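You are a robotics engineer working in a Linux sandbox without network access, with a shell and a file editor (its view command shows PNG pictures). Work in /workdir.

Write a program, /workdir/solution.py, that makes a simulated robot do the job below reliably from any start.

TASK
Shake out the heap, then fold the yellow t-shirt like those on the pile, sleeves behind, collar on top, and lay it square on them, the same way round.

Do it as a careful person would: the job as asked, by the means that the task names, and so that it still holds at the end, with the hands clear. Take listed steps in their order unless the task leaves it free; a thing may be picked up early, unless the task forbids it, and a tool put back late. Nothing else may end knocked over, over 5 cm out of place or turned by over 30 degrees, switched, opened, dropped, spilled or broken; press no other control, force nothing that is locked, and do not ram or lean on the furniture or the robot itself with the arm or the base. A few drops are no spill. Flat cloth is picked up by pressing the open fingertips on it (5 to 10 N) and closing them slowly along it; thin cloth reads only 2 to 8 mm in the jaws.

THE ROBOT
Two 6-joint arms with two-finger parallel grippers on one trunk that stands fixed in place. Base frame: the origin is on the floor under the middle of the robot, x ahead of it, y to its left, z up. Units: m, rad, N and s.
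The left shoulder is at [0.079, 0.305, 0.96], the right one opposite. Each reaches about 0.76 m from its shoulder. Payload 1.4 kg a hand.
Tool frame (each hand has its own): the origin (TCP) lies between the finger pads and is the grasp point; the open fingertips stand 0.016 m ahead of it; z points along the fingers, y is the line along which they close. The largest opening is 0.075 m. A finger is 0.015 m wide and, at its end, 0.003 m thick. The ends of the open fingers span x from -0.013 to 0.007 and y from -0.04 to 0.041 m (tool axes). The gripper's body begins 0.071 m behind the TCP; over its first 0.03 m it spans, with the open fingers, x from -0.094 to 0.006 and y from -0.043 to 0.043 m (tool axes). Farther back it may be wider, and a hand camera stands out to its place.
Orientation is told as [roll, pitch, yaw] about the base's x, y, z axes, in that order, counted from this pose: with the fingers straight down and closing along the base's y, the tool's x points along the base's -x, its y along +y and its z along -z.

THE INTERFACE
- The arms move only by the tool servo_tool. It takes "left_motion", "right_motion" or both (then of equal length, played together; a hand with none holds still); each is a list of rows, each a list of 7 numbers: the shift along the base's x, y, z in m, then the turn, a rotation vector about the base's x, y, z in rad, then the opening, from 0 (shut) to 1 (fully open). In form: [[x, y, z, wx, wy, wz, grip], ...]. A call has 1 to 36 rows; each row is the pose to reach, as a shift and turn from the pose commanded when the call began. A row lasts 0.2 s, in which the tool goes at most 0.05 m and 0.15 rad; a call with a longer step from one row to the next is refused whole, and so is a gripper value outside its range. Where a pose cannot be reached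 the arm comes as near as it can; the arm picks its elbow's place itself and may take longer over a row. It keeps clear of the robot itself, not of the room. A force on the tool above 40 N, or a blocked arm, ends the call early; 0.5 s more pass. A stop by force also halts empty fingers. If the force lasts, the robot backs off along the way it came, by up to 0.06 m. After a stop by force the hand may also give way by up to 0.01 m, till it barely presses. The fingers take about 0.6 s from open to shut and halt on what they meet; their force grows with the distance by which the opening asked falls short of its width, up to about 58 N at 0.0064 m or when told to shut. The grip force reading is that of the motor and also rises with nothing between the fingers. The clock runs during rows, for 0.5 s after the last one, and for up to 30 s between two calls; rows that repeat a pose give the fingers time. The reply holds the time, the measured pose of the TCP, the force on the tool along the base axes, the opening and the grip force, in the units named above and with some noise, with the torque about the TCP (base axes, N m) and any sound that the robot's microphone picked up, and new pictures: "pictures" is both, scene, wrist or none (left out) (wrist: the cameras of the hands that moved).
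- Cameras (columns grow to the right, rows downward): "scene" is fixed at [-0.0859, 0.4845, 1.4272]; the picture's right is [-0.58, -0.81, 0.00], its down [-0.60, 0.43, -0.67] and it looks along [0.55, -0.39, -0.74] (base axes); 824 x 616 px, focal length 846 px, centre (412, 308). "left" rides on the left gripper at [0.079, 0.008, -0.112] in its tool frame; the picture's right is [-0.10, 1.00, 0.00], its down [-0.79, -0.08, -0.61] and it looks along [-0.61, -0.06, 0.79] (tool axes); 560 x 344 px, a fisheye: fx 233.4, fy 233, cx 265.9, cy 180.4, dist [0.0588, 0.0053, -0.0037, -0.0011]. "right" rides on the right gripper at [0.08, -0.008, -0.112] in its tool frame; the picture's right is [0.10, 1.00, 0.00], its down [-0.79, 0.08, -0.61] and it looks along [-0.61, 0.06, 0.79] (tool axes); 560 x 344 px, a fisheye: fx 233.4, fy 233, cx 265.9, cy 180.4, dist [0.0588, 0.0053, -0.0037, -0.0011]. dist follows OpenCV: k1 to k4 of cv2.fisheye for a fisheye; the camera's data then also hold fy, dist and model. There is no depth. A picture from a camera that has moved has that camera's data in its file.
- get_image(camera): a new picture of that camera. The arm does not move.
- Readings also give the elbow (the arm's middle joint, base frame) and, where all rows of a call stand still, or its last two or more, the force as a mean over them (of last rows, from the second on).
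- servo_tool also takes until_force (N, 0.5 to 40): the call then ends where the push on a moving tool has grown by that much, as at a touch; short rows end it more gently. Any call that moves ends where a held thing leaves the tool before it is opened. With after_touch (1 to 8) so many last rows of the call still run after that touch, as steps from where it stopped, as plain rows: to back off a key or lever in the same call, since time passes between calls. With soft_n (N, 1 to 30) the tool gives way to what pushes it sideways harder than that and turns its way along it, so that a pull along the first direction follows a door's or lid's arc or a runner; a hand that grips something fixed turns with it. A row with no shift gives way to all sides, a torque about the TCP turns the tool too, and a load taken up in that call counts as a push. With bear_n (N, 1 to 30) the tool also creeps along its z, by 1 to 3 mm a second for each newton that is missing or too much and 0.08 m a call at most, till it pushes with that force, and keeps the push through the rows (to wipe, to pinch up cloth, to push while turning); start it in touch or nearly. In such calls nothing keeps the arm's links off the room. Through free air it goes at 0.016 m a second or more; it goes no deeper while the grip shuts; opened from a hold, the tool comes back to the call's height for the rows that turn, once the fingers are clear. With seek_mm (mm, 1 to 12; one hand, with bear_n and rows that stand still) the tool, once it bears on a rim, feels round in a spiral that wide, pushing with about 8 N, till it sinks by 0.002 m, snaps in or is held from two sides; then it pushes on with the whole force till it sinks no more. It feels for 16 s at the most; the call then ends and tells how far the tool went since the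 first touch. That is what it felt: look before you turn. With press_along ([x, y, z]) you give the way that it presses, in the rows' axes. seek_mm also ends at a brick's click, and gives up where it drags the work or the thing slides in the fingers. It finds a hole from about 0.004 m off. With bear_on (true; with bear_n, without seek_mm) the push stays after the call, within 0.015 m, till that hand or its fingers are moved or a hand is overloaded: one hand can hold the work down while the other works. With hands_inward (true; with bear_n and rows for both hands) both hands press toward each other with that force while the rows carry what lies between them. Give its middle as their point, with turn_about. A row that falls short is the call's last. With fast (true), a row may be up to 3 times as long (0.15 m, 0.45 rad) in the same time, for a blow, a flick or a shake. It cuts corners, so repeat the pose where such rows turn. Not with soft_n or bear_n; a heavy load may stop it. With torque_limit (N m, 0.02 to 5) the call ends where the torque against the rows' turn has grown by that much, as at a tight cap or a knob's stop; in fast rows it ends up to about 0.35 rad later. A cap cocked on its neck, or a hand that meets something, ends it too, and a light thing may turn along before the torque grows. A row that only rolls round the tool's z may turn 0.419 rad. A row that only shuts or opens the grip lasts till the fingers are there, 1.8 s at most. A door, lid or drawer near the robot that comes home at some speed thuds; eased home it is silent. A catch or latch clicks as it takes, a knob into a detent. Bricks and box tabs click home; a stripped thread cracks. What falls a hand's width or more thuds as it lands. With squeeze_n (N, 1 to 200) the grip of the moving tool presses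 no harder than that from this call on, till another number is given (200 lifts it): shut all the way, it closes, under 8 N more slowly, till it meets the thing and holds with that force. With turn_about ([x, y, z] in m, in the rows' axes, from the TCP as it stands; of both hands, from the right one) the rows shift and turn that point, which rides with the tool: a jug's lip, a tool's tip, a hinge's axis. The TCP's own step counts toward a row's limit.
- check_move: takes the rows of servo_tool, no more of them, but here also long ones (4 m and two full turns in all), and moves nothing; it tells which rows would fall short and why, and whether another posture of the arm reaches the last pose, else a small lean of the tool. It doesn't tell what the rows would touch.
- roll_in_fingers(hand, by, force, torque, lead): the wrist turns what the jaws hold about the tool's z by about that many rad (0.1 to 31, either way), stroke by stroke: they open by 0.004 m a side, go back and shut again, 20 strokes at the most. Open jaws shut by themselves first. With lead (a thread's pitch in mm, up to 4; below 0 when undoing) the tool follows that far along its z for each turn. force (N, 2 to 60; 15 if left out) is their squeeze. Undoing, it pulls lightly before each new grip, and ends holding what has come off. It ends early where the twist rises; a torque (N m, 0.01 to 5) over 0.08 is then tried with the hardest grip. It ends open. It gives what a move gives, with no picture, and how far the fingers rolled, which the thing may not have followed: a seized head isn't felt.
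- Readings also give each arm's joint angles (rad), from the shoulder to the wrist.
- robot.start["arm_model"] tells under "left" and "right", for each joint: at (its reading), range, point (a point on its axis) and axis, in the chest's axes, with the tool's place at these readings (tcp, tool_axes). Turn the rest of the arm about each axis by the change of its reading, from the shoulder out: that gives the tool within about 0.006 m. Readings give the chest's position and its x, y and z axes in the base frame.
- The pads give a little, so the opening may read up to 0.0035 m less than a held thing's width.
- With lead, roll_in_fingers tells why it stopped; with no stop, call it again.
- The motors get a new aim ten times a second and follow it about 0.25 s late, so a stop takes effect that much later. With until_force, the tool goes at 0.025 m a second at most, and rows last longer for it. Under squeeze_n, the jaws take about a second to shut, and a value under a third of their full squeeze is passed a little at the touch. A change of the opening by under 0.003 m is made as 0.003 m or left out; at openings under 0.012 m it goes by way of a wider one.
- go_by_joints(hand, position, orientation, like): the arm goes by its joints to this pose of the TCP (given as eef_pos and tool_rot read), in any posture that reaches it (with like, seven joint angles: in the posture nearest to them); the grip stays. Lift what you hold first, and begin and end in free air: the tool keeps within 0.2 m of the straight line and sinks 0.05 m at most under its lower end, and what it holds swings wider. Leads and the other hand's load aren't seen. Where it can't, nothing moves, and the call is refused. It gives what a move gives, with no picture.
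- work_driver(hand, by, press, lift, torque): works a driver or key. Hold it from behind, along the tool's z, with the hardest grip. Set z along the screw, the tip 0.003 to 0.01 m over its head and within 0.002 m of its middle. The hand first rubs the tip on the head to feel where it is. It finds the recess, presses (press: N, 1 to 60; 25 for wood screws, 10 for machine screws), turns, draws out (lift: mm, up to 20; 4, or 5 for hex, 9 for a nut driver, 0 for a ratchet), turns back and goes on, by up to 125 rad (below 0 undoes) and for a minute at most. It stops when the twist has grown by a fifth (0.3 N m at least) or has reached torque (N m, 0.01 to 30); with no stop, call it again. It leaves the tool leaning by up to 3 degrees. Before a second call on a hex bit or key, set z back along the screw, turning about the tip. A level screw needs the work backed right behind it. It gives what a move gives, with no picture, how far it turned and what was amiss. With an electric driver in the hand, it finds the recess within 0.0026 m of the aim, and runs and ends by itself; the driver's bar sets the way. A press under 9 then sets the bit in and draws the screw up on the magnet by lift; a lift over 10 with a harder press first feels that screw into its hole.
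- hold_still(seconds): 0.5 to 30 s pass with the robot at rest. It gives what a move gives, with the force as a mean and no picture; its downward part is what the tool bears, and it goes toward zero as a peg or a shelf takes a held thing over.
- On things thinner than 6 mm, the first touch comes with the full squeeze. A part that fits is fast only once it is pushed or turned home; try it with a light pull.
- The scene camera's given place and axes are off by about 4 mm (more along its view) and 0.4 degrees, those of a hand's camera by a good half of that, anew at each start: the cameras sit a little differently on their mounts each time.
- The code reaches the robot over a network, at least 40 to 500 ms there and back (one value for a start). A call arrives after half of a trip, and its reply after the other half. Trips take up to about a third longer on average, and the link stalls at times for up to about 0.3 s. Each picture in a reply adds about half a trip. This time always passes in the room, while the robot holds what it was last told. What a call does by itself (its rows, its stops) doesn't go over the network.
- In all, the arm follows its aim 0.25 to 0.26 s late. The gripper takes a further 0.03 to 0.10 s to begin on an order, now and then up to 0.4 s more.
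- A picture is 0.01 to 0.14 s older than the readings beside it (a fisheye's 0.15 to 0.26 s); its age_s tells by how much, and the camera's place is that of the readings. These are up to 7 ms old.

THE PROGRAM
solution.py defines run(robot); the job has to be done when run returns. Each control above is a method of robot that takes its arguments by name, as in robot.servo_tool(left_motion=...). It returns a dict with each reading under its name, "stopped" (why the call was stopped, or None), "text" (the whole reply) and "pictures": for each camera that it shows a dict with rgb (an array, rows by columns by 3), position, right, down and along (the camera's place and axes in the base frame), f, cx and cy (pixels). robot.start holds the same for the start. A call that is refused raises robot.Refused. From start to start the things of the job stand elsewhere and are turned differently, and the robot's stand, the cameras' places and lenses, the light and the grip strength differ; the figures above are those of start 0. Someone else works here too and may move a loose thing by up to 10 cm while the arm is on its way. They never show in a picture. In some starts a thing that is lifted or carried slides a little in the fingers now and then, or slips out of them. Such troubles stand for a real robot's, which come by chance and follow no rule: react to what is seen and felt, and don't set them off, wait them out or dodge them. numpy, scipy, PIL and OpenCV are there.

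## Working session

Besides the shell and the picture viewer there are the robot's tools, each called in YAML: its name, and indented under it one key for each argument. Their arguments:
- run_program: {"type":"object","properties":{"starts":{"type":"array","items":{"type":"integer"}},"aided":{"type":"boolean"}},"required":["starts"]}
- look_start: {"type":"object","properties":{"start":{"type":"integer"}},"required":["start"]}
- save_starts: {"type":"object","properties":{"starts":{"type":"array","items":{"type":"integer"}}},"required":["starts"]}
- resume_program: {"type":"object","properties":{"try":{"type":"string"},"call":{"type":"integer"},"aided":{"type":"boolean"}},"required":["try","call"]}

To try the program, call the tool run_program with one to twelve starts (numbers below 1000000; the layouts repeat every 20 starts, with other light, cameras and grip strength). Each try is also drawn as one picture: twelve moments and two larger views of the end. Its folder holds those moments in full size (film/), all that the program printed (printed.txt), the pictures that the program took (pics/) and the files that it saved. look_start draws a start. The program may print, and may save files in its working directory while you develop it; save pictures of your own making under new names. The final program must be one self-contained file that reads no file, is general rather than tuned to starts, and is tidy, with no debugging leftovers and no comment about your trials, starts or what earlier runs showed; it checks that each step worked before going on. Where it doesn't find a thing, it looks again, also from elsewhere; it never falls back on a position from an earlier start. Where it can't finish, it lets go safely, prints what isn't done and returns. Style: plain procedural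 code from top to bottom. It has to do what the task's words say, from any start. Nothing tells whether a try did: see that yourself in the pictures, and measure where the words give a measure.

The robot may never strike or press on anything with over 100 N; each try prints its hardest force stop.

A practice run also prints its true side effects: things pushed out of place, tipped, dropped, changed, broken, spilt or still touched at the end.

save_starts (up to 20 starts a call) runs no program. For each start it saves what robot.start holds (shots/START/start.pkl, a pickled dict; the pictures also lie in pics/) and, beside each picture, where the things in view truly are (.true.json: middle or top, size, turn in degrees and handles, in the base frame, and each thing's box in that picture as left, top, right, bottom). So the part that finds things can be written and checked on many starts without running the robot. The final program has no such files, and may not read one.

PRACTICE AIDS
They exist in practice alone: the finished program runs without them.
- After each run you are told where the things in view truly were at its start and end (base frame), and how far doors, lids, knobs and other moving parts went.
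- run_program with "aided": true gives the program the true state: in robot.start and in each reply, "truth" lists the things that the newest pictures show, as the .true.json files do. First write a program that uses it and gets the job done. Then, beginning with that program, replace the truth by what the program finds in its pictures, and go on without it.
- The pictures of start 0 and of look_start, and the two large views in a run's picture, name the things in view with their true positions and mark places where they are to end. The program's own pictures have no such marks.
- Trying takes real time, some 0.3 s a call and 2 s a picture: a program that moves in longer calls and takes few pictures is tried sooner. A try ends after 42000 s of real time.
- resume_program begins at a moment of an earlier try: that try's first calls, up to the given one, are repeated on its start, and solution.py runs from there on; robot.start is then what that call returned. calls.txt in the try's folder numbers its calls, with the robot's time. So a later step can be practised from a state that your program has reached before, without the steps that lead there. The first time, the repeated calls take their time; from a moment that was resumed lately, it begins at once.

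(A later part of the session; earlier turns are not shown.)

```bash
cd /workdir/dev; cat base.py motion.py
```

```text
import math
import time
import numpy as np
import cv2
from scipy.spatial.transform import Rotation
np.set_printoptions(precision=3, suppress=True, linewidth=200)

HANDS = ("left", "right")
BASE = {"left": np.array([0.06, 0.3, 0.96]), "right": np.array([0.06, -0.3, 0.96])}
LOW = np.array([-2.5, -1.5, 0.06, -1.51, -1.5, -2.03])
HIGH = np.array([2.5, 2.03, 3.03, 1.51, 1.5, 2.03])
UP = np.array([0.0, 0.0, 1.0])
DOWN = np.diag([-1.0, 1.0, -1.0])
TOOL = np.array([0.044, 0.0, 0.1663])
S = {}


def log(*a):
    with open("log.txt", "a") as f:
        print(*a, file=f)


def rot(v):
    return cv2.Rodrigues(np.asarray(v, float))[0]


def rotvec(R):
    return Rotation.from_matrix(R).as_rotvec()


def unit(v):
    v = np.asarray(v, float)
    return v / (np.linalg.norm(v) + 1e-12)


def wrap(a):
    return (a + np.pi) % (2 * np.pi) - np.pi


def forward(hand, q):
    out = np.array([math.cos(q[0]), math.sin(q[0]), 0.0])
    way = lambda a: math.sin(a) * out + math.cos(a) * UP
    a = q[1] + q[2] + q[3]
    wrist = BASE[hand] + 0.02 * out + 0.264 * way(q[1]) + 0.2522 * way(q[1] + q[2] - 0.24) + 0.074 * way(a)
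    R = np.column_stack([-way(a - np.pi / 2), np.cross(UP, out), way(a)]) @ rot([-q[4], 0, 0]) @ rot([0, 0, q[5]])
    return wrist + R @ TOOL, R


def inverse(hand, p, R, loose=False):
    w = p - R @ TOOL - BASE[hand]
    az = math.atan2(w[1], w[0])
    out = np.array([math.cos(az), math.sin(az), 0.0])
    side = np.array([-out[1], out[0], 0.0])
    z = R[:, 2]
    a = math.atan2(z @ out, z[2])
    if a < -0.6:
        a += 2 * np.pi
    lean = math.asin(np.clip(z @ side, -1, 1))
    x0 = math.cos(a) * out - math.sin(a) * UP
    roll = math.atan2(-(x0 @ R[:, 1]), x0 @ R[:, 0])
    r, h = w @ out - 0.02 - 0.074 * math.sin(a), w[2] - 0.074 * math.cos(a)
    c = (r * r + h * h - 0.264 ** 2 - 0.2522 ** 2) / (2 * 0.264 * 0.2522)
    if abs(c) > 0.992 and not loose:
        return None
    bend = math.acos(np.clip(c, -1, 1))
    a1 = math.atan2(r, h) - math.atan2(0.2522 * math.sin(bend), 0.264 + 0.2522 * c)
    q = np.array([az, a1, bend + 0.24, a - a1 - bend - 0.24, lean, roll])
    return q if loose or (np.all(q > LOW) and np.all(q < HIGH)) else None


def aim(yaw, tilt=0.0, toward=None):
    toward = yaw if toward is None else toward
    return rot(tilt * np.array([math.sin(toward), -math.cos(toward), 0])) @ rot(yaw * UP) @ DOWN


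def azimuth(hand, p):
    return math.atan2(p[1] - BASE[hand][1], p[0] - BASE[hand][0])


def measured(hand):
    r = S["reply"]
    return np.array(r[hand + "_eef_pos"]), Rotation.from_euler("xyz", r[hand + "_tool_rot"]).as_matrix() @ DOWN


def begin(robot):
    S.update(robot=robot, reply=robot.start, pose={}, grip={}, weight=np.eye(3) / 0.05 ** 2, evidence=np.zeros(3))
    for hand in HANDS:
        S["pose"][hand] = measured(hand)
        S["grip"][hand] = 1.0 if robot.start[hand + "_opening"] > 0.04 else 0.0


def play(paths, **options):
    """paths: hand -> list of (p, R, grip), one a row."""
    n = max(len(v) for v in paths.values())
    paths = {h: list(v) + [v[-1]] * (n - len(v)) for h, v in paths.items()}
    for i in range(0, n, 36):
        rows = {}
        for h, path in paths.items():
            p0, R0 = path[i - 1][:2] if i else S["pose"][h]
            rows[h + "_motion"] = [[*map(float, p - p0), *map(float, rotvec(R @ R0.T)), float(g)] for p, R, g in path[i:i + 36]]
        t0 = time.time()
        r = S["reply"] = S["robot"].servo_tool(**rows, **options)
        for h, path in paths.items():
            p, R, g = path[i:i + 36][-1]
            short = [v for k, v in r.items() if k.startswith(h + " hand")]
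            S["grip"][h] = g
            m = S["pose"][h] = measured(h)
            log("  t=%.1f (%.1fs real)" % (r["t"], time.time() - t0), h, "to", p, "err", m[0] - p, rotvec(m[1] @ R.T), "F", r[h + "_force"], "open", r[h + "_opening"], r[h + "_finger_force"], r["stopped"] or "", short or "", r.get("sound", ""))
        if r["stopped"]:
            break
    return r


def line(a, b, grip, step=0.04, turn=0.13, n=None):
    w = rotvec(b[1] @ a[1].T)
    n = n or max(1, math.ceil(np.linalg.norm(b[0] - a[0]) / step), math.ceil(np.linalg.norm(w) / turn))
    return [(a[0] + (b[0] - a[0]) * k / n, rot(w * k / n) @ a[1], grip) for k in range(1, n + 1)]


def swing(hand, a, b, grip, step=0.047, turn=0.14):
    qa, qb = inverse(hand, *a, loose=True), inverse(hand, *b, loose=True)
    if qa is None or qb is None:
        log("swing: no joints", hand, qa, qb)
        return line(a, b, grip)
    fine = [forward(hand, qa + (qb - qa) * k / 20) for k in range(21)]
    worst = max(max(np.linalg.norm(v[0] - u[0]) / step, np.linalg.norm(rotvec(v[1] @ u[1].T)) / turn) for u, v in zip(fine, fine[1:]))
    n = max(1, math.ceil(20 * worst))
    return [(*forward(hand, qa + (qb - qa) * k / n), grip) for k in range(1, n + 1)]


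def go(hand, p, R=None, grip=None, step=0.04, **options):
    a = S["pose"][hand]
    return play({hand: line(a, (np.array(p, float), a[1] if R is None else R), S["grip"][hand] if grip is None else grip, step)}, **options)


def fly(hand, p, R, grip=None, **options):
    return play({hand: swing(hand, S["pose"][hand], (np.array(p, float), R), S["grip"][hand] if grip is None else grip)}, **options)


def truth():
    for t in S["reply"].get("truth", []):
        if t["name"].startswith("yellow"):
            return t


def start_id():
    L = np.array([[0.3085, 0.3783, 0.9765], [0.2444, 0.343, 0.9762], [0.2964, 0.354, 1.0211], [0.2897, 0.3848, 0.9766], [0.2282, 0.3231, 1.007], [0.3034, 0.3267, 1.0095], [0.3199, 0.3569, 1.0152], [0.2742, 0.2837, 0.9763], [0.2708, 0.2886, 0.9975], [0.3188, 0.3818, 1.0067], [0.3356, 0.3488, 0.9769], [0.2603, 0.2969, 0.9765], [0.2487, 0.3591, 0.9767], [0.3288, 0.4277, 0.9765], [0.2517, 0.3651, 0.9765], [0.2656, 0.381, 0.9766], [0.2806, 0.3109, 0.9766], [0.2634, 0.2954, 0.9763], [0.306, 0.3909, 0.9766], [0.3044, 0.4032, 0.9765]])
    return int(np.argmin(np.linalg.norm(L - S['robot'].start['left_eef_pos'], axis=1)))


def path_through(hand, poses, grip, step=0.045):
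    rows, a = [], S["pose"][hand]
    for b in poses:
        rows += swing(hand, a, b, grip, step)
        a = b
    return rows


def reach(hand, p, roll=0.0, least=0.0):
    az = azimuth(hand, p)
    for tilt in np.arange(least, 2.2, 0.03):
        if inverse(hand, np.array(p, float), aim(az + roll, tilt, az)) is not None:
            R = aim(az + roll, tilt + (0.06 if tilt > least else 0), az)
            return np.array(p, float), R
    raise ValueError(p)


def show(tag=""):
    t = truth()
    log(tag, "TRUTH", {k: v for k, v in (t or {}).items() if k not in ("name", "corners", "box")})

VIEW = np.array([0.0, -0.04, 1.02, 1.38, -0.07, -1.88])


TABLE_Z = 0.74
BEAM = (np.array([-0.14, -0.44, 0.79]), np.array([0.14, 0.44, 0.85]))
TIPS = np.array([[0.007, 0, 0.016], [-0.013, 0, 0.016]])
HULL = np.array([[x, y, -0.071] for x in (-0.094, 0.006) for y in (-0.055, 0, 0.055)]
                + [[x, y, -0.035] for x in (-0.045, 0.007) for y in (-0.05, 0, 0.05)]
                + [[x, y, z] for x in (0.062, 0.1) for y in (-0.022, 0.022) for z in (-0.095, -0.13)])


def at(xy, z):
    return np.array([xy[0], xy[1], z])


def heading(a):
    return np.array([math.cos(a), math.sin(a)])


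def bearing(v):
    return math.atan2(v[1], v[0])


def posed(yaw, lean):
    """The tool turned by yaw, its fingers leaning toward the level vector lean by its length."""
    return rot([lean[1], -lean[0], 0]) @ rot(yaw * UP) @ DOWN


def split(R):
    z = R[:, 2]
    lean = unit(z[:2]) * math.acos(np.clip(-z[2], -1, 1))
    flat = rot([-lean[1], lean[0], 0]) @ R @ DOWN
    return math.atan2(flat[1, 0], flat[0, 0]), lean


def allowed(hand, p, R, floor=TABLE_Z, slack=0.0):
    q = inverse(hand, p, R)
    if q is None or np.any(q < LOW + slack) or np.any(q > HIGH - slack) or q[2] < 0.38 + 3 * slack:
        return False
    pts = p + HULL @ R.T
    if pts[:, 2].min() < floor + 0.012:
        return False
    gap = np.maximum(np.maximum(BEAM[0] - pts, pts - BEAM[1]), 0)
    return bool(np.linalg.norm(gap, axis=1).min() > 0.012 and np.linalg.norm(pts[:, :2] - BASE[hand][:2], axis=1).min() > 0.075)


def tip_pose(xy, z, R):
    """The TCP's place when the fingertips touch the height z at xy."""
    tips = TIPS @ R.T
    share = np.exp(-(tips[:, 2] - tips[:, 2].min()) / 0.004)
    return at(np.asarray(xy) - (share @ tips)[:2] / share.sum(), z - tips[:, 2].min())


def stance(hand, xy, yaw, z=TABLE_Z, slack=1.6, both_ways=True, lean=(0, 0)):
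    """An orientation with level fingertips at xy whose yaw is near the one wished."""
    best = None
    az = azimuth(hand, xy)
    for off in np.arange(-slack, slack + 0.01, 0.1):
        for flip in ((0, np.pi) if both_ways else (0,)):
            y = az + wrap(yaw + off + flip - az)
            wish = heading(y) @ lean
            for tilt in sorted(np.arange(-0.8, 0.81, 0.05), key=lambda t: abs(t - wish)):
                cost = abs(off) + 0.6 * abs(tilt - wish) + 0.12 * abs(y - az)
                if best and cost >= best[0]:
                    break
                R = posed(y, tilt * heading(y))
                p = tip_pose(xy, z, R)
                if allowed(hand, p, R, slack=0.02) and allowed(hand, p + 0.04 * UP, R) and allowed(hand, p + 0.02 * R[:, 2], R, floor=0):
                    best = (cost, p, R)
                    break
    return best and best[1:]


def carry_path(hand, points, R_end, count, floor=TABLE_Z):
    """Poses through the points that lean outward as far as the arm needs."""
    p0, R0 = S["pose"][hand]
    (y0, l0), (y1, l1) = split(R0), split(R_end)
    y0 = azimuth(hand, p0) + wrap(y0 - azimuth(hand, p0))
    y1 = azimuth(hand, points[-1]) + wrap(y1 - azimuth(hand, points[-1]))
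    points = np.array([p0] + list(points))
    P = np.concatenate([np.linspace(a, b, n, endpoint=False) for a, b, n in zip(points, points[1:], count)] + [points[-1:]])
    s = np.linspace(0, 1, len(P))
    yaws, leans, need = [], [], []
    for p, f in zip(P, s):
        az = azimuth(hand, p)
        yaws.append(float(np.clip(y0 + (y1 - y0) * f, az - 1.9, az + 1.9)))
        leans.append(l0 + (l1 - l0) * f)
        extra = next((e for e in np.arange(0, 2.1, 0.04) if allowed(hand, p, posed(yaws[-1], leans[-1] + e * heading(az)), floor)), None)
        if extra is None:
            if 0 < f < 1:
                log("  unreachable", hand, p)
            extra = need[-1] if need else 0
        need.append(extra + 0.03 * (extra > 0))
    need = np.array(need)
    way = np.concatenate([[0], np.cumsum(np.linalg.norm(np.diff(P, axis=0), axis=1))])
    out = []
    for i, p in enumerate(P):
        lean = leans[i]
        smooth = min(np.max(need - 3.0 * np.abs(way - way[i])), 6 * way[i], 6 * (way[-1] - way[i]))
        R = posed(yaws[i], lean + max(smooth, need[i]) * heading(azimuth(hand, p)))
        out.append((p, R if allowed(hand, p, R, floor) else posed(yaws[i], lean + need[i] * heading(azimuth(hand, p)))))
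    out[0] = (p0, R0)
    return out


def into_rows(paths, step, turn=0.14):
    n = len(next(iter(paths.values())))
    cost = np.array([max(max(np.linalg.norm(v[i + 1][0] - v[i][0]) / step, np.linalg.norm(rotvec(v[i + 1][1] @ v[i][1].T)) / turn, 1e-6)
                         for v in paths.values()) for i in range(n - 1)])
    clock = np.concatenate([[0], np.cumsum(cost)])
    marks = np.interp(np.linspace(0, clock[-1], math.ceil(clock[-1]) + 1)[1:], clock, np.arange(n))
    rows = {}
    for h, v in paths.items():
        rows[h] = []
        for m in marks:
            i = min(int(m), n - 2)
            (p, R), (p1, R1) = v[i], v[i + 1]
            rows[h].append((p + (p1 - p) * (m - i), rot(rotvec(R1 @ R.T) * (m - i)) @ R, S["grip"][h]))
    return rows


def carry_rows(plans, step=0.047):
    """plans: hand -> (points, last orientation); all hands pass their n-th points together."""
    legs = [np.linalg.norm(np.diff([S["pose"][h][0]] + list(v[0]), axis=0), axis=1) for h, v in plans.items()]
    count = np.maximum(np.ceil(np.max(legs, axis=0) / 0.012).astype(int), 2)
    return into_rows({h: carry_path(h, v[0], v[1], count) for h, v in plans.items()}, step)


def carry(plans, step=0.047, **options):
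    return play(carry_rows(plans, step), **options)


def travel(goals, grip, **options):
    """Empty hands go by their joints to the poses."""
    rows = {}
    for h, b in goals.items():
        rows[h] = swing(h, S["pose"][h], b, grip)
    return play(rows, **options)


def lifted(hand, pose, rise):
    p, R = pose
    yaw, lean = split(R)
    p = p + rise * UP
    for e in np.arange(0, 2, 0.04):
        R = posed(yaw, lean + e * heading(azimuth(hand, p)))
        if allowed(hand, p, R, slack=0.01):
            return p, R
    return p, pose[1]
```

```bash
cd /workdir/dev; cat vision.py
```

```text
CELL = 0.002
CORNER = np.array([-0.25, -0.25])
GRID = np.stack(np.meshgrid(np.arange(-0.25, 0.95, CELL), np.arange(-0.25, 1.0, CELL)), -1)


def cells(xy):
    return (np.asarray(xy) - CORNER) / CELL


def places(px):
    return np.asarray(px, float) * CELL + CORNER


def disc(radius):
    k = 2 * round(radius / CELL) + 1
    return cv2.getStructuringElement(cv2.MORPH_ELLIPSE, (k, k))


def project(cam, points, widest=1.08):
    x, y, z = np.moveaxis((points - cam["position"]) @ np.column_stack([cam["right"], cam["down"], cam["along"]]), -1, 0)
    r = np.hypot(x, y) + 1e-9
    a = np.arctan2(r, z)
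    k = cam["dist"]
    bent = np.where(a < widest, a * (1 + a * a * (k[0] + a * a * (k[1] + a * a * (k[2] + a * a * k[3])))), 50) / r
    return np.stack([cam["cx"] + cam["f"] * bent * x, cam["cy"] + cam["fy"] * bent * y], -1)


def turned(cam, pivot, turn):
    """The camera's data after a small turn of the hand about its TCP."""
    R = rot(turn)
    return dict(cam, position=pivot + R @ (cam["position"] - pivot), **{k: R @ cam[k] for k in ("right", "down", "along")})


def from_above(cam, z):
    """The picture as it would look from straight above, if all lay at the height z."""
    uv = project(cam, np.dstack([GRID, np.full(GRID.shape[:2], z)])).astype(np.float32)
    return cv2.remap(cam["rgb"], uv[..., 0], uv[..., 1], cv2.INTER_LINEAR)


def colours(top):
    """Masks of the yellow cloth, the bare wood and the blue print."""
    rgb = cv2.GaussianBlur(top.astype(np.float32), (0, 0), 0.8) + 4
    red, green = np.log(rgb[..., 0] / rgb[..., 1]), np.log(rgb[..., 1] / rgb[..., 2])
    score = green - 2 * red
    lit = rgb.max(-1) > 28
    warm = lit & (red > 0.14) & (green > 0.18) & (score < 0.15)
    cast = np.clip(np.median(score[warm]), -0.35, 0.05) if warm.sum() > 500 else -0.15
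    sure = lit & (score > cast + 0.45) & (green > 0.6)
    level = cast + np.clip(0.36 * (np.median(score[sure]) - cast), 0.22, 0.45) if sure.sum() > 100 else cast + 0.35
    yellow = lit & (score > level) & (green > 0.42) & (red > -0.1)
    wood = lit & ~yellow & (red > 0.14) & (green > 0.18)
    blue = lit & (red < -0.2) & (green < 0.25) & (rgb[..., 1] > 50)
    return yellow, wood, blue


def largest(mask):
    """The outline of the mask's largest patch, and the patch with its holes filled."""
    mask = cv2.morphologyEx(mask.astype(np.uint8), cv2.MORPH_OPEN, disc(0.003))
    found = cv2.findContours(mask, cv2.RETR_EXTERNAL, cv2.CHAIN_APPROX_NONE)[0]
    patch = np.zeros_like(mask)
    if not found:
        return np.zeros((0, 2)), patch
    best = max(found, key=cv2.contourArea)
    return places(best[:, 0]), cv2.drawContours(patch, [best], -1, 1, -1)


FINGER = np.array([[0.008, -0.001, 0.018], [0.008, 0.005, 0.018], [-0.014, -0.001, 0.018], [-0.014, 0.005, 0.018], [0.008, -0.001, -0.065],
                   [0.008, 0.03, -0.045], [0.008, 0.03, -0.065], [-0.07, -0.001, -0.05], [-0.07, 0.03, -0.05]])
PALM = np.array([[x, y, z] for x in (0.008, -0.02, -0.09) for y in (-0.046, 0.046) for z in (-0.06, -0.085)])


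def picture(hand, tag=""):
    """A new picture from the hand's camera, with the gripper blacked out."""
    r = S["robot"].get_image(camera=hand)
    cam = dict(r["pictures"][hand])
    cam.update({k: np.array(cam[k], float) for k in ("position", "right", "down", "along")})
    keep(hand, tag, r)
    p, R = measured(hand)
    cam["rgb"] = np.array(cam["rgb"])
    finger = FINGER + [0, S["reply"][hand + "_opening"] / 2, 0]
    for part in (finger, finger * [1, -1, 1], PALM):
        cv2.fillConvexPoly(cam["rgb"], cv2.convexHull(np.int32(project(cam, p + part @ R.T, 3))), (0, 0, 0))
    return dict(cam, tcp=p)


def shift_of(view, close, xy, reach=0.05):
    """How far the cloth round xy lies in a close picture from where the wide view puts it."""
    yellow, wood, blue = colours(from_above(close, view["z"]))
    half, more = round(0.11 / CELL), round(reach / CELL)
    window = lambda m, r: cv2.getRectSubPix(m.astype(np.float32), (2 * r + 1, 2 * r + 1), tuple(np.round(cells(xy))))
    bell = np.exp(-0.5 * (np.arange(-half, half + 1) * CELL / 0.05) ** 2).astype(np.float32)
    votes = (window(yellow | blue, half) - window(wood, half)) * np.outer(bell, bell)
    fit = cv2.matchTemplate(window(view["patch"], half + more), votes, cv2.TM_CCORR)
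    off = -np.stack(np.meshgrid(*[np.arange(-more, more + 1) * CELL] * 2), -1)
    fit -= (off ** 2).sum(-1) * 4e4
    return off.reshape(-1, 2)[fit.argmax()]


def learn(view, xy, shift, doubt):
    """Refines the estimate of how the overview camera is really turned."""
    ray, arm = at(xy, view["z"]) - view["cam"]["position"], at(xy, view["z"]) - view["cam"]["tcp"]
    moves = np.cross(np.eye(3), arm)
    J = (moves - np.outer(moves[:, 2] / ray[2], ray))[:, :2].T
    S["weight"] = S["weight"] + J.T @ J / doubt ** 2
    S["evidence"] = S["evidence"] + J.T @ (shift + J @ view["turn"]) / doubt ** 2


def read_view(cam, z):
    turn = np.linalg.solve(S["weight"], S["evidence"])
    top = from_above(turned(cam, cam["tcp"], turn), z)
    yellow, wood, blue = colours(top)
    outline, patch = largest(yellow)
    outline, patch = largest(yellow | (blue & (cv2.dilate(patch, disc(0.02)) > 0)))
    return dict(cam=cam, z=z, turn=turn, top=top, outline=outline, patch=patch, wood=wood, blue=blue & (patch > 0))
```

```bash
cd /workdir/dev; cat act2.py tow.py
```

```text
import pickle
PARK = (np.array([0.5, -0.14, 0.97]), aim(0.35, 0.3))
VIEW = np.array([-0.12, -0.04, 1.02, 1.38, -0.07, -1.88])
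PILE_VIEW = np.array([1.18, 0.269, 1.238, 1.345, 0.646, 0.887])
OPEN = 0.075
LEANS = sorted(([x, y] for x in np.arange(-2, 2, 0.08) for y in np.arange(-2, 2, 0.08)), key=np.linalg.norm)[:1400]


def keep(hand, tag, r):
    for t in r.get("truth", []):
        if t["name"].startswith("yellow"):
            S["truth"] = t
        if "white" in t["name"]:
            S["pile"] = t
    S["n"] = S.get("n", 0) + 1
    r = {**S["reply"], **r}
    d = dict(hand=hand, cam=r["pictures"][hand], truth=r.get("truth"), tag=tag, t=r["t"], turn=np.linalg.solve(S["weight"], S["evidence"]))
    if hand != "scene":
        d.update(pose=measured(hand), q=r[hand + "_joint angles"], opening=r[hand + "_opening"])
    pickle.dump(d, open("shot_%03d_%02d_%s_%s.pkl" % (int(r["t"]), S["n"], hand, tag), "wb"))
    t = S.get("truth", {})
    log("SNAP", tag, hand, t.get("own_corners"), t.get("neck"), t.get("lies_open"), t.get("top_z"))


def snap(hand, tag):
    keep(hand, tag, S["robot"].get_image(camera=hand))


def overview(tag, z=0.004):
    travel({"right": PARK, "left": forward("left", VIEW)}, 0.1)
    return read_view(picture("left", tag), TABLE_Z + z)


def end_pose(hand, xy, yaw, z, lean=(0, 0)):
    """A pose over xy at the height z, or else just above it, whose lean is the nearest to the one wished."""
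    az = azimuth(hand, xy)
    yaw = az + float(np.clip(wrap(yaw - az), -1.8, 1.8))
    for dz in np.arange(0, 0.2, 0.015):
        for e in LEANS:
            R = posed(yaw, np.add(lean, e))
            if allowed(hand, at(xy, z + dz), R, slack=0.01):
                return at(xy, z + dz), R
    raise ValueError((hand, xy))


def holds(hand):
    return S["grip"][hand] == 0 and 0.0012 < S["reply"][hand + "_opening"] < 0.03


def pinch(view, grasps, opening=0.04, bite=0.022, z=TABLE_Z, press=5, lean=0.0, doubt=0.01, both_ways=True, dip=0.04):
    """grasps: hand -> (a point on the cloth's edge, the way into the cloth). Gives each hand's correction of the view."""
    g = opening / OPEN
    middle = np.mean([v[0] for v in grasps.values()], axis=0)
    shifts = {h: np.zeros(2) for h in grasps}

    def pose_for(h):
        edge, way = grasps[h]
        return stance(h, edge + shifts[h] + (bite - opening / 2) * way, bearing(way) + np.pi / 2, z, lean=lean * unit(middle - edge), both_ways=both_ways)

    rows = {}
    for h in grasps:
        pose = pose_for(h)
        high = lifted(h, pose, 0.11)
        rows[h] = swing(h, S["pose"][h], high, g) + line(high, lifted(h, pose, 0.06), g, 0.03)
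        log("PINCH", h, grasps[h], split(pose[1]))
    play(rows)
    for h, (edge, way) in grasps.items():
        shifts[h] = shift_of(view, picture(h, "hover"), edge)
        learn(view, edge, shifts[h], doubt if h == "left" else 2 * doubt)
        log("shift", h, shifts[h], np.linalg.solve(S["weight"], S["evidence"]))
    empty = list(grasps)
    for attempt in range(3):
        rows = {}
        for h in empty:
            p, R = pose_for(h)
            axis = at(unit(R[:2, 1]) * np.sign(R[:2, 1] @ grasps[h][1]), 0)
            R1 = rot(dip * np.cross(axis, UP)) @ R
            near = p + 0.016 * (R - R1)[:, 2] + 0.008 * UP
            rows[h] = line(S["pose"][h], (near, R1), g, n=3) + [(near, R1, g)] * 4
            rows[h] += [(near + opening / 2 * axis * min(1, f + 0.25), R1, g * (1 - f)) for f in (0.25, 0.5, 0.75, 1)]
        play(rows, bear_n=press)
        for h in empty:
            snap(h, "shut")
        empty = [h for h in empty if not holds(h)]
        if not empty:
            return shifts
        log("EMPTY", empty)
        play({h: line(S["pose"][h], lifted(h, S["pose"][h], 0.04), g, n=3) for h in empty})
        bite, press = bite + 0.008, press + 2
    raise ValueError("no grip")


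def release(hands, away=(0, 0), opening=0.035):
    rows, g = {}, opening / OPEN
    for h in hands:
        p, R = S["pose"][h]
        yaw, lean = split(R)
        q = p - 0.025 * R[:, 2] + at(away, 0)
        out = end_pose(h, q[:2], yaw, q[2], lean)
        up = end_pose(h, q[:2], yaw, q[2] + 0.08, split(out[1])[1])
        rows[h] = [(p + k * 0.001 * UP, R, g) for k in (1, 2, 3)] + line((p + 0.003 * UP, R), out, g, 0.02) + line(out, up, g)
    play(rows)


def turn_over(hands, way, span, rise=0.8, z_end=0.016, lean=0.6, step=0.03):
    """Carries the held edge in an arc by span along way."""
    plans = {}
    for h in hands:
        p, R = S["pose"][h]
        yaw, tilt = split(R)
        tip = p + 0.016 * R[:, 2]
        kept = tilt - (tilt @ way) * way if len(hands) > 1 else np.zeros(2)
        end = end_pose(h, tip[:2] + span * way, yaw, tip[2] + z_end + 0.016, kept - lean * way)[1]
        points = []
        for a in np.linspace(0, np.pi, 7)[1:]:
            t = tip + at(span / 2 * (1 - math.cos(a)) * way, rise * span / 2 * math.sin(a) + z_end * a / np.pi)
            points.append(t - 0.016 * unit(R[:, 2] + (end[:, 2] - R[:, 2]) * a / np.pi))
        e = end_pose(h, points[-1][:2], yaw, points[-1][2], split(end)[1])
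        plans[h] = (points[:-1] + [e[0]], e[1])
    carry(plans, step=step)


def local(points, frame):
    hem, a = frame
    return (points - hem) @ np.array([[-a[1], a[0]], a]).T


def world(uw, frame):
    hem, a = frame
    return hem + np.asarray(uw) @ np.array([[-a[1], a[0]], a])


def outermost(outline, frame, side, w0, w1):
    uw = local(outline, frame)
    uw = uw[(uw[:, 1] > w0) & (uw[:, 1] < w1)]
    u = side * uw[:, 0]
    return np.array([side * u.max(), np.median(uw[u > u.max() - 0.005, 1])])


def side_seen(hand, frame, side, w0, w1):
    """How far out the cloth's side lies in a new close picture."""
    yellow, wood, blue = colours(from_above(picture(hand, "over"), TABLE_Z + 0.006))
    border = cv2.morphologyEx(yellow.astype(np.uint8), cv2.MORPH_OPEN, disc(0.004)) & cv2.dilate(wood.astype(np.uint8), disc(0.002))
    u, w = local(GRID[border > 0], frame).T
    u = side * u[(w > w0) & (w < w1) & (side * u > 0.04) & (side * u < 0.2)]
    return np.median(u) if len(u) > 5 else None


def fold_side(view, frame, side, point, band, half=0.094, hand="left"):
    way = -side * np.array([-frame[1][1], frame[1][0]])
    shift = pinch(view, {hand: (world(point, frame), way)})[hand]
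    frame = (frame[0] + shift, frame[1])
    turn_over([hand], way, 2 * (abs(point[0]) - 0.018 - half), z_end=0.016)
    for _ in range(3):
        u = side_seen(hand, frame, side, *band)
        log("side seen", u)
        if u is None or u < half + 0.005:
            break
        p, R = S["pose"][hand]
        e = end_pose(hand, p[:2] + min(1.8 * (u - half), 0.07) * way, split(R)[0], p[2], split(R)[1])
        carry({hand: ([e[0]], e[1])}, step=0.03)
    release([hand], 0.01 * way)


def bezier(points, n):
    t = np.linspace(0, 1, n)[:, None]
    a, b, c, d = map(np.array, points)
    return (1 - t) ** 3 * a + 3 * (1 - t) ** 2 * t * b + 3 * (1 - t) * t * t * c + t ** 3 * d


def tow(path, z, step=0.03):
    p, R = S["pose"]["left"]
    yaw = split(R)[0]
    turns = np.unwrap([bearing(v) for v in np.diff(path, axis=0)])
    poses = [(p, R)]
    for xy, t, h in zip(path[1:], turns - turns[0], np.broadcast_to(z, len(path) - 1)):
        az = azimuth("left", xy)
        y = az + np.clip(wrap(yaw + t - az), -1.8, 1.8)
        for e in np.arange(0, 1.5, 0.02):
            R = posed(y, e * heading(az))
            p = at(xy, h) - 0.016 * R[:, 2]
            if allowed("left", p, R, slack=0.02):
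                break
        poses.append((p, R))
    play(into_rows({"left": poses}, step))
```

```bash
cd /workdir/dev; cat act.py aid.py
```

```text
import pickle
PARK = (np.array([0.5, -0.14, 0.97]), aim(0.35, 0.3))
VIEW = np.array([-0.12, -0.04, 1.02, 1.38, -0.07, -1.88])
CAL = [[1.18, 0.269, 1.238, 1.345, 0.646, 0.887], [0.1, 0.117, 0.894, 1.408, -0.112, 1.709], [-0.56, -0.223, 1.365, 1.44, 0.772, 0.775]]
OPEN = 0.075


def snap(hand, tag):
    r = S["robot"].get_image(camera=hand)
    if "truth" in r and any(t["name"].startswith("yellow") for t in r["truth"]):
        S["truth"] = [t for t in r["truth"] if t["name"].startswith("yellow")][0]
    for t in r.get("truth", []):
        if "white" in t["name"]:
            S["pile"] = t
    S["n"] = S.get("n", 0) + 1
    d = dict(hand=hand, cam=r["pictures"][hand], truth=r.get("truth"), tag=tag, t=S["reply"]["t"])
    if hand != "scene":
        d.update(pose=measured(hand), q=S["reply"][hand + "_joint angles"], opening=S["reply"][hand + "_opening"])
    pickle.dump(d, open("shot_%03d_%02d_%s_%s.pkl" % (int(S["reply"]["t"]), S["n"], hand, tag), "wb"))
    t = S.get("truth", {})
    log("SNAP", tag, hand, t.get("own_corners"), t.get("neck"), t.get("lies_open"), t.get("top_z"))
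    return r


def overview(tag):
    travel({"right": PARK, "left": forward("left", VIEW)}, 0.2)
    snap("left", tag)
    return np.array(S["truth"]["own_corners"] + [S["truth"]["neck"]])[:, :2]


def pinch(grasps, opening=0.04, z=TABLE_Z, press=5, **options):
    """grasps: hand -> (xy, yaw, sweep): the fingers meet at xy + sweep."""
    poses = {h: stance(h, xy, yaw, z) for h, (xy, yaw, sweep) in grasps.items()}
    log("PINCH", grasps, {h: v and split(v[1]) for h, v in poses.items()})
    g = opening / OPEN
    rows = {}
    for h, v in poses.items():
        top = lifted(h, v, 0.1)
        rows[h] = swing(h, S["pose"][h], top, g) + line(top, (v[0] + 0.04 * UP, v[1]), g, 0.03)
    play(rows)
    for h in poses:
        snap(h, "hover")
    for h, (p, R) in poses.items():
        near = p - 0.009 * R[:, 2]
        sweep = at(grasps[h][2], 0)
        rows[h] = line(S["pose"][h], (near, R), g, n=2) + [(near, R, g)] * 4 + [(near + sweep * min(1, f + 0.33), R, g * (1 - f)) for f in (0.33, 0.67, 1)]
    play(rows, bear_n=press, **options)
    for h in poses:
        snap(h, "shut")


def shake(hands, drop=0.1, times=2):
    play({h: [(S["pose"][h][0] - d * drop * UP, S["pose"][h][1], 0) for d in (1, 1, 0, 0) * times] for h in hands}, fast=True)


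LEANS = sorted(([x, y] for x in np.arange(-2, 2, 0.08) for y in np.arange(-2, 2, 0.08)), key=np.linalg.norm)


def end_pose(hand, xy, yaw, z, lean=(0, 0)):
    """A pose over xy at the height z, or else just above it, whose lean is the nearest to the one wished."""
    az = azimuth(hand, xy)
    yaw = az + float(np.clip(wrap(yaw - az), -1.8, 1.8))
    for dz in np.arange(0, 0.2, 0.015):
        for e in LEANS[:1400]:
            R = posed(yaw, np.add(lean, e))
            if allowed(hand, at(xy, z + dz), R, slack=0.01):
                return at(xy, z + dz), R
    raise ValueError((hand, xy))


def release(hands, away=(0, 0), opening=0.035):
    rows, g = {}, opening / OPEN
    for h in hands:
        p, R = S["pose"][h]
        yaw, lean = split(R)
        q = p - 0.025 * R[:, 2] + at(away, 0)
        out = end_pose(h, q[:2], yaw, q[2], lean)
        up = end_pose(h, q[:2], yaw, q[2] + 0.08, split(out[1])[1])
        rows[h] = [(p + k * 0.001 * UP, R, g) for k in (1, 2, 3)] + line((p + 0.003 * UP, R), out, g, 0.02) + line(out, up, g)
    play(rows)


def lay_one(a, b, length, shakes=1):
    p, R = S["pose"]["left"]
    top = at(a, TABLE_Z + length + 0.03)
    yaw = azimuth("left", top) + wrap(split(R)[0] - azimuth("left", p))
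    carry({"left": ([p + 0.15 * UP, top], end_pose("left", a, yaw, top[2])[1])})
    if shakes:
        shake(["left"], 0.06, shakes)
    e = end_pose("left", b, azimuth("left", b) + wrap(yaw - azimuth("left", a)), 0.775)
    carry({"left": ([e[0]], e[1])})


def lay_two(a, b, width, length, shakes=1, zend=0.768):
    """From the middle a to the middle b."""
    n = unit(b - a)
    across = bearing(n) + math.copysign(np.pi / 2, n[0])
    side = {"left": 0.5 * heading(across), "right": -0.5 * heading(across)}
    now = {h: S["pose"][h][0] for h in HANDS}
    d = (now["left"] - now["right"])[:2]
    turn = wrap(across - bearing(d))
    yaws = {h: split(S["pose"][h][1])[0] + turn for h in HANDS}
    z = TABLE_Z + length + 0.02
    plans = {}
    for h in HANDS:
        e = end_pose(h, a + side[h] * width, yaws[h], z)
        plans[h] = ([now[h] + 0.1 * UP, e[0]], e[1])
    carry(plans)
    if shakes:
        shake(HANDS, 0.06, shakes)
    for h in HANDS + ("scene",):
        snap(h, "hang")
    for h in HANDS:
        e = end_pose(h, b + side[h] * width, yaws[h], zend, -0.5 * n)
        plans[h] = ([e[0]], e[1])
    carry(plans)
    release(HANDS, 0.015 * n)


def fold(edge, n, depth, bite=0.022, z_end=0.016, opening=0.04, lean=0.6, **options):
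    """Turns the edge over along n about the line that lies depth inside of it."""
    pinch({"left": (edge + (bite - opening / 2) * n, bearing(n) + np.pi / 2, opening / 2 * n)}, opening, **options)
    p, R = S["pose"]["left"]
    yaw, tilt = split(R)
    tip = p + 0.016 * R[:, 2]
    radius = depth - bite
    points = []
    for a in np.linspace(0, np.pi, 7)[1:]:
        t = at(tip[:2] + radius * (1 - math.cos(a)) * n, TABLE_Z + 0.8 * radius * math.sin(a) + z_end * a / np.pi)
        points.append(t - 0.016 * posed(yaw, tilt - lean * a / np.pi * n)[:, 2])
    e = end_pose("left", points[-1][:2], yaw, points[-1][2], -lean * n)
    carry({"left": (points[:-1] + [e[0]], e[1])}, step=0.03)
    snap("left", "over")
    snap("scene", "over")
    release(["left"], 0.01 * n)


import pickle
HOME = (np.array([0.33, -0.2, 0.98]), aim(0.5, 0.4))
VIEW = np.array([-0.12, -0.04, 1.02, 1.38, -0.07, -1.88])
CAL = [[1.18, 0.269, 1.238, 1.345, 0.646, 0.887], [0.1, 0.117, 0.894, 1.408, -0.112, 1.709], [-0.56, -0.223, 1.365, 1.44, 0.772, 0.775], [-0.3, 0.4, 1.6, 1.05, 0, 0]]


def snap(hand, tag):
    r = S["robot"].get_image(camera=hand)
    if "truth" in r and any(t["name"].startswith("yellow") for t in r["truth"]):
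        S["truth"] = [t for t in r["truth"] if t["name"].startswith("yellow")][0]
    for t in r.get("truth", []):
        if "white" in t["name"]:
            S["pile"] = t
    S["n"] = S.get("n", 0) + 1
    d = dict(hand=hand, cam=r["pictures"][hand], truth=r.get("truth"), tag=tag, t=S["reply"]["t"])
    if hand != "scene":
        d.update(pose=measured(hand), q=S["reply"][hand + "_joint angles"], opening=S["reply"][hand + "_opening"])
    pickle.dump(d, open("shot_%03d_%02d_%s_%s.pkl" % (int(S["reply"]["t"]), S["n"], hand, tag), "wb"))
    t = S.get("truth", {})
    log("SNAP", tag, hand, t.get("own_corners"), t.get("neck"), t.get("lies_open"), t.get("top_z"))
    return r


def rise(hands, dz=0.09):
    carry({h: ([lifted(h, S["pose"][h], dz)[0]], lifted(h, S["pose"][h], dz)[1]) for h in hands})


def overview(tag):
    travel({"right": HOME}, 0)
    travel({"left": forward("left", VIEW)}, 0)
    S["robot"].hold_still(seconds=0.5)
    snap("left", tag)
    return np.array(S["truth"]["own_corners"] + [S["truth"]["neck"]])[:, :2]


def pinch(grasps, mode=0, opening=0.8, z=TABLE_Z):
    """grasps: hand -> (xy, yaw)"""
    poses = {h: stance(h, xy, yaw, z) for h, (xy, yaw) in grasps.items()}
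    log("PINCH", mode, grasps, {h: v and split(v[1]) for h, v in poses.items()})
    travel({h: lifted(h, v, 0.13) for h, v in poses.items()}, opening)
    carry({h: ([v[0] + 0.04 * UP], v[1]) for h, v in poses.items()})
    for h in poses:
        snap(h, "hover")
    down = -0.003 if mode != 1 else 0.003
    rows = {h: line(S["pose"][h], (v[0] + down * UP, v[1]), opening, 0.02) for h, v in poses.items()}
    if mode == 0:
        play(rows)
        play({h: [(*S["pose"][h], 0)] for h in poses})
    elif mode == 1:
        play(rows)
        play({h: [(*S["pose"][h], g * opening) for g in (1, 1, 0.8, 0.6, 0.4, 0.2, 0, 0)] for h in poses}, bear_n=5)
    else:
        play({h: rows[h] + [(v[0] + (down - 0.0003 * k) * UP, v[1], g * opening) for k, g in enumerate((1, 0.8, 0.6, 0.4, 0.2, 0, 0))] for h, v in poses.items()})
    for h in poses:
        snap(h, "shut")


def shake(hands, drop=0.1, times=2):
    play({h: [(S["pose"][h][0] - d * drop * UP, S["pose"][h][1], 0) for d in (1, 1, 0, 0) * times] for h in hands}, fast=True)


def release(hands, opening=0.6):
    rows = {}
    for h in hands:
        p, R = S["pose"][h]
        up = lifted(h, (p, R), 0.1)
        rows[h] = [(p + 0.001 * UP, R, opening), (p + 0.002 * UP, R, opening), (p + 0.003 * UP, R, opening)] + line((p + 0.003 * UP, R), up, opening)
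    play(rows)


def end_pose(hand, xy, yaw, z):
    """Lowest pose over xy, near the height z, the fingers leaning outward as need be."""
    az = azimuth(hand, xy)
    yaw = az + float(np.clip(wrap(yaw - az), -1.8, 1.8))
    for dz in np.arange(0, 0.2, 0.01):
        for e in np.arange(0, 1.6, 0.04):
            R = posed(yaw, e * heading(az))
            if allowed(hand, at(xy, z + dz), R, slack=0.01):
                return at(xy, z + dz), R
    raise ValueError((hand, xy))


def lay_one(a, b, length, shakes=1):
    p, R = S["pose"]["left"]
    top = at(a, TABLE_Z + length + 0.03)
    yaw = azimuth("left", top) + wrap(split(R)[0] - azimuth("left", p))
    carry({"left": ([p + 0.15 * UP, top], end_pose("left", a, yaw, top[2])[1])})
    if shakes:
        shake(["left"], 0.06, shakes)
    e = end_pose("left", b, azimuth("left", b) + wrap(yaw - azimuth("left", a)), 0.775)
    carry({"left": ([e[0]], e[1])})


def lay_two(a, b, across, width, length, shakes=1, zend=0.768):
    """From the middle a to the middle b, the hands' line along the angle across."""
    side = {"left": 0.5 * heading(across), "right": -0.5 * heading(across)}
    now = {h: S["pose"][h][0] for h in HANDS}
    d = (now["left"] - now["right"])[:2]
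    mid = (now["left"] + now["right"])[:2] / 2
    turn = wrap(across - bearing(d))
    yaws = {h: split(S["pose"][h][1])[0] + turn for h in HANDS}
    z = TABLE_Z + length + 0.02
    w0 = min(np.linalg.norm(d), width - 0.03)
    plans = {}
    for h in HANDS:
        first = at(mid + side[h] @ heading(across) * w0 * unit(d), 0.88)
        e = end_pose(h, a + side[h] * (width + 0.02), yaws[h], z)
        plans[h] = ([first, at(a + side[h] * (width - 0.03), e[0][2])], e[1])
    carry(plans)
    for w in (width - 0.015, width):
        play({h: [(at(a + side[h] * w, S["pose"][h][0][2]), S["pose"][h][1], 0)] for h in HANDS})
        log("WIDTH", w, np.linalg.norm(measured("left")[0] - measured("right")[0]))
    if shakes:
        shake(HANDS, 0.06, shakes)
    for h in HANDS:
        snap(h, "hang")
    plans = {}
    for h in HANDS:
        e = end_pose(h, b + side[h] * width, yaws[h], zend)
        plans[h] = ([e[0]], e[1])
    carry(plans)
    release(HANDS)
```

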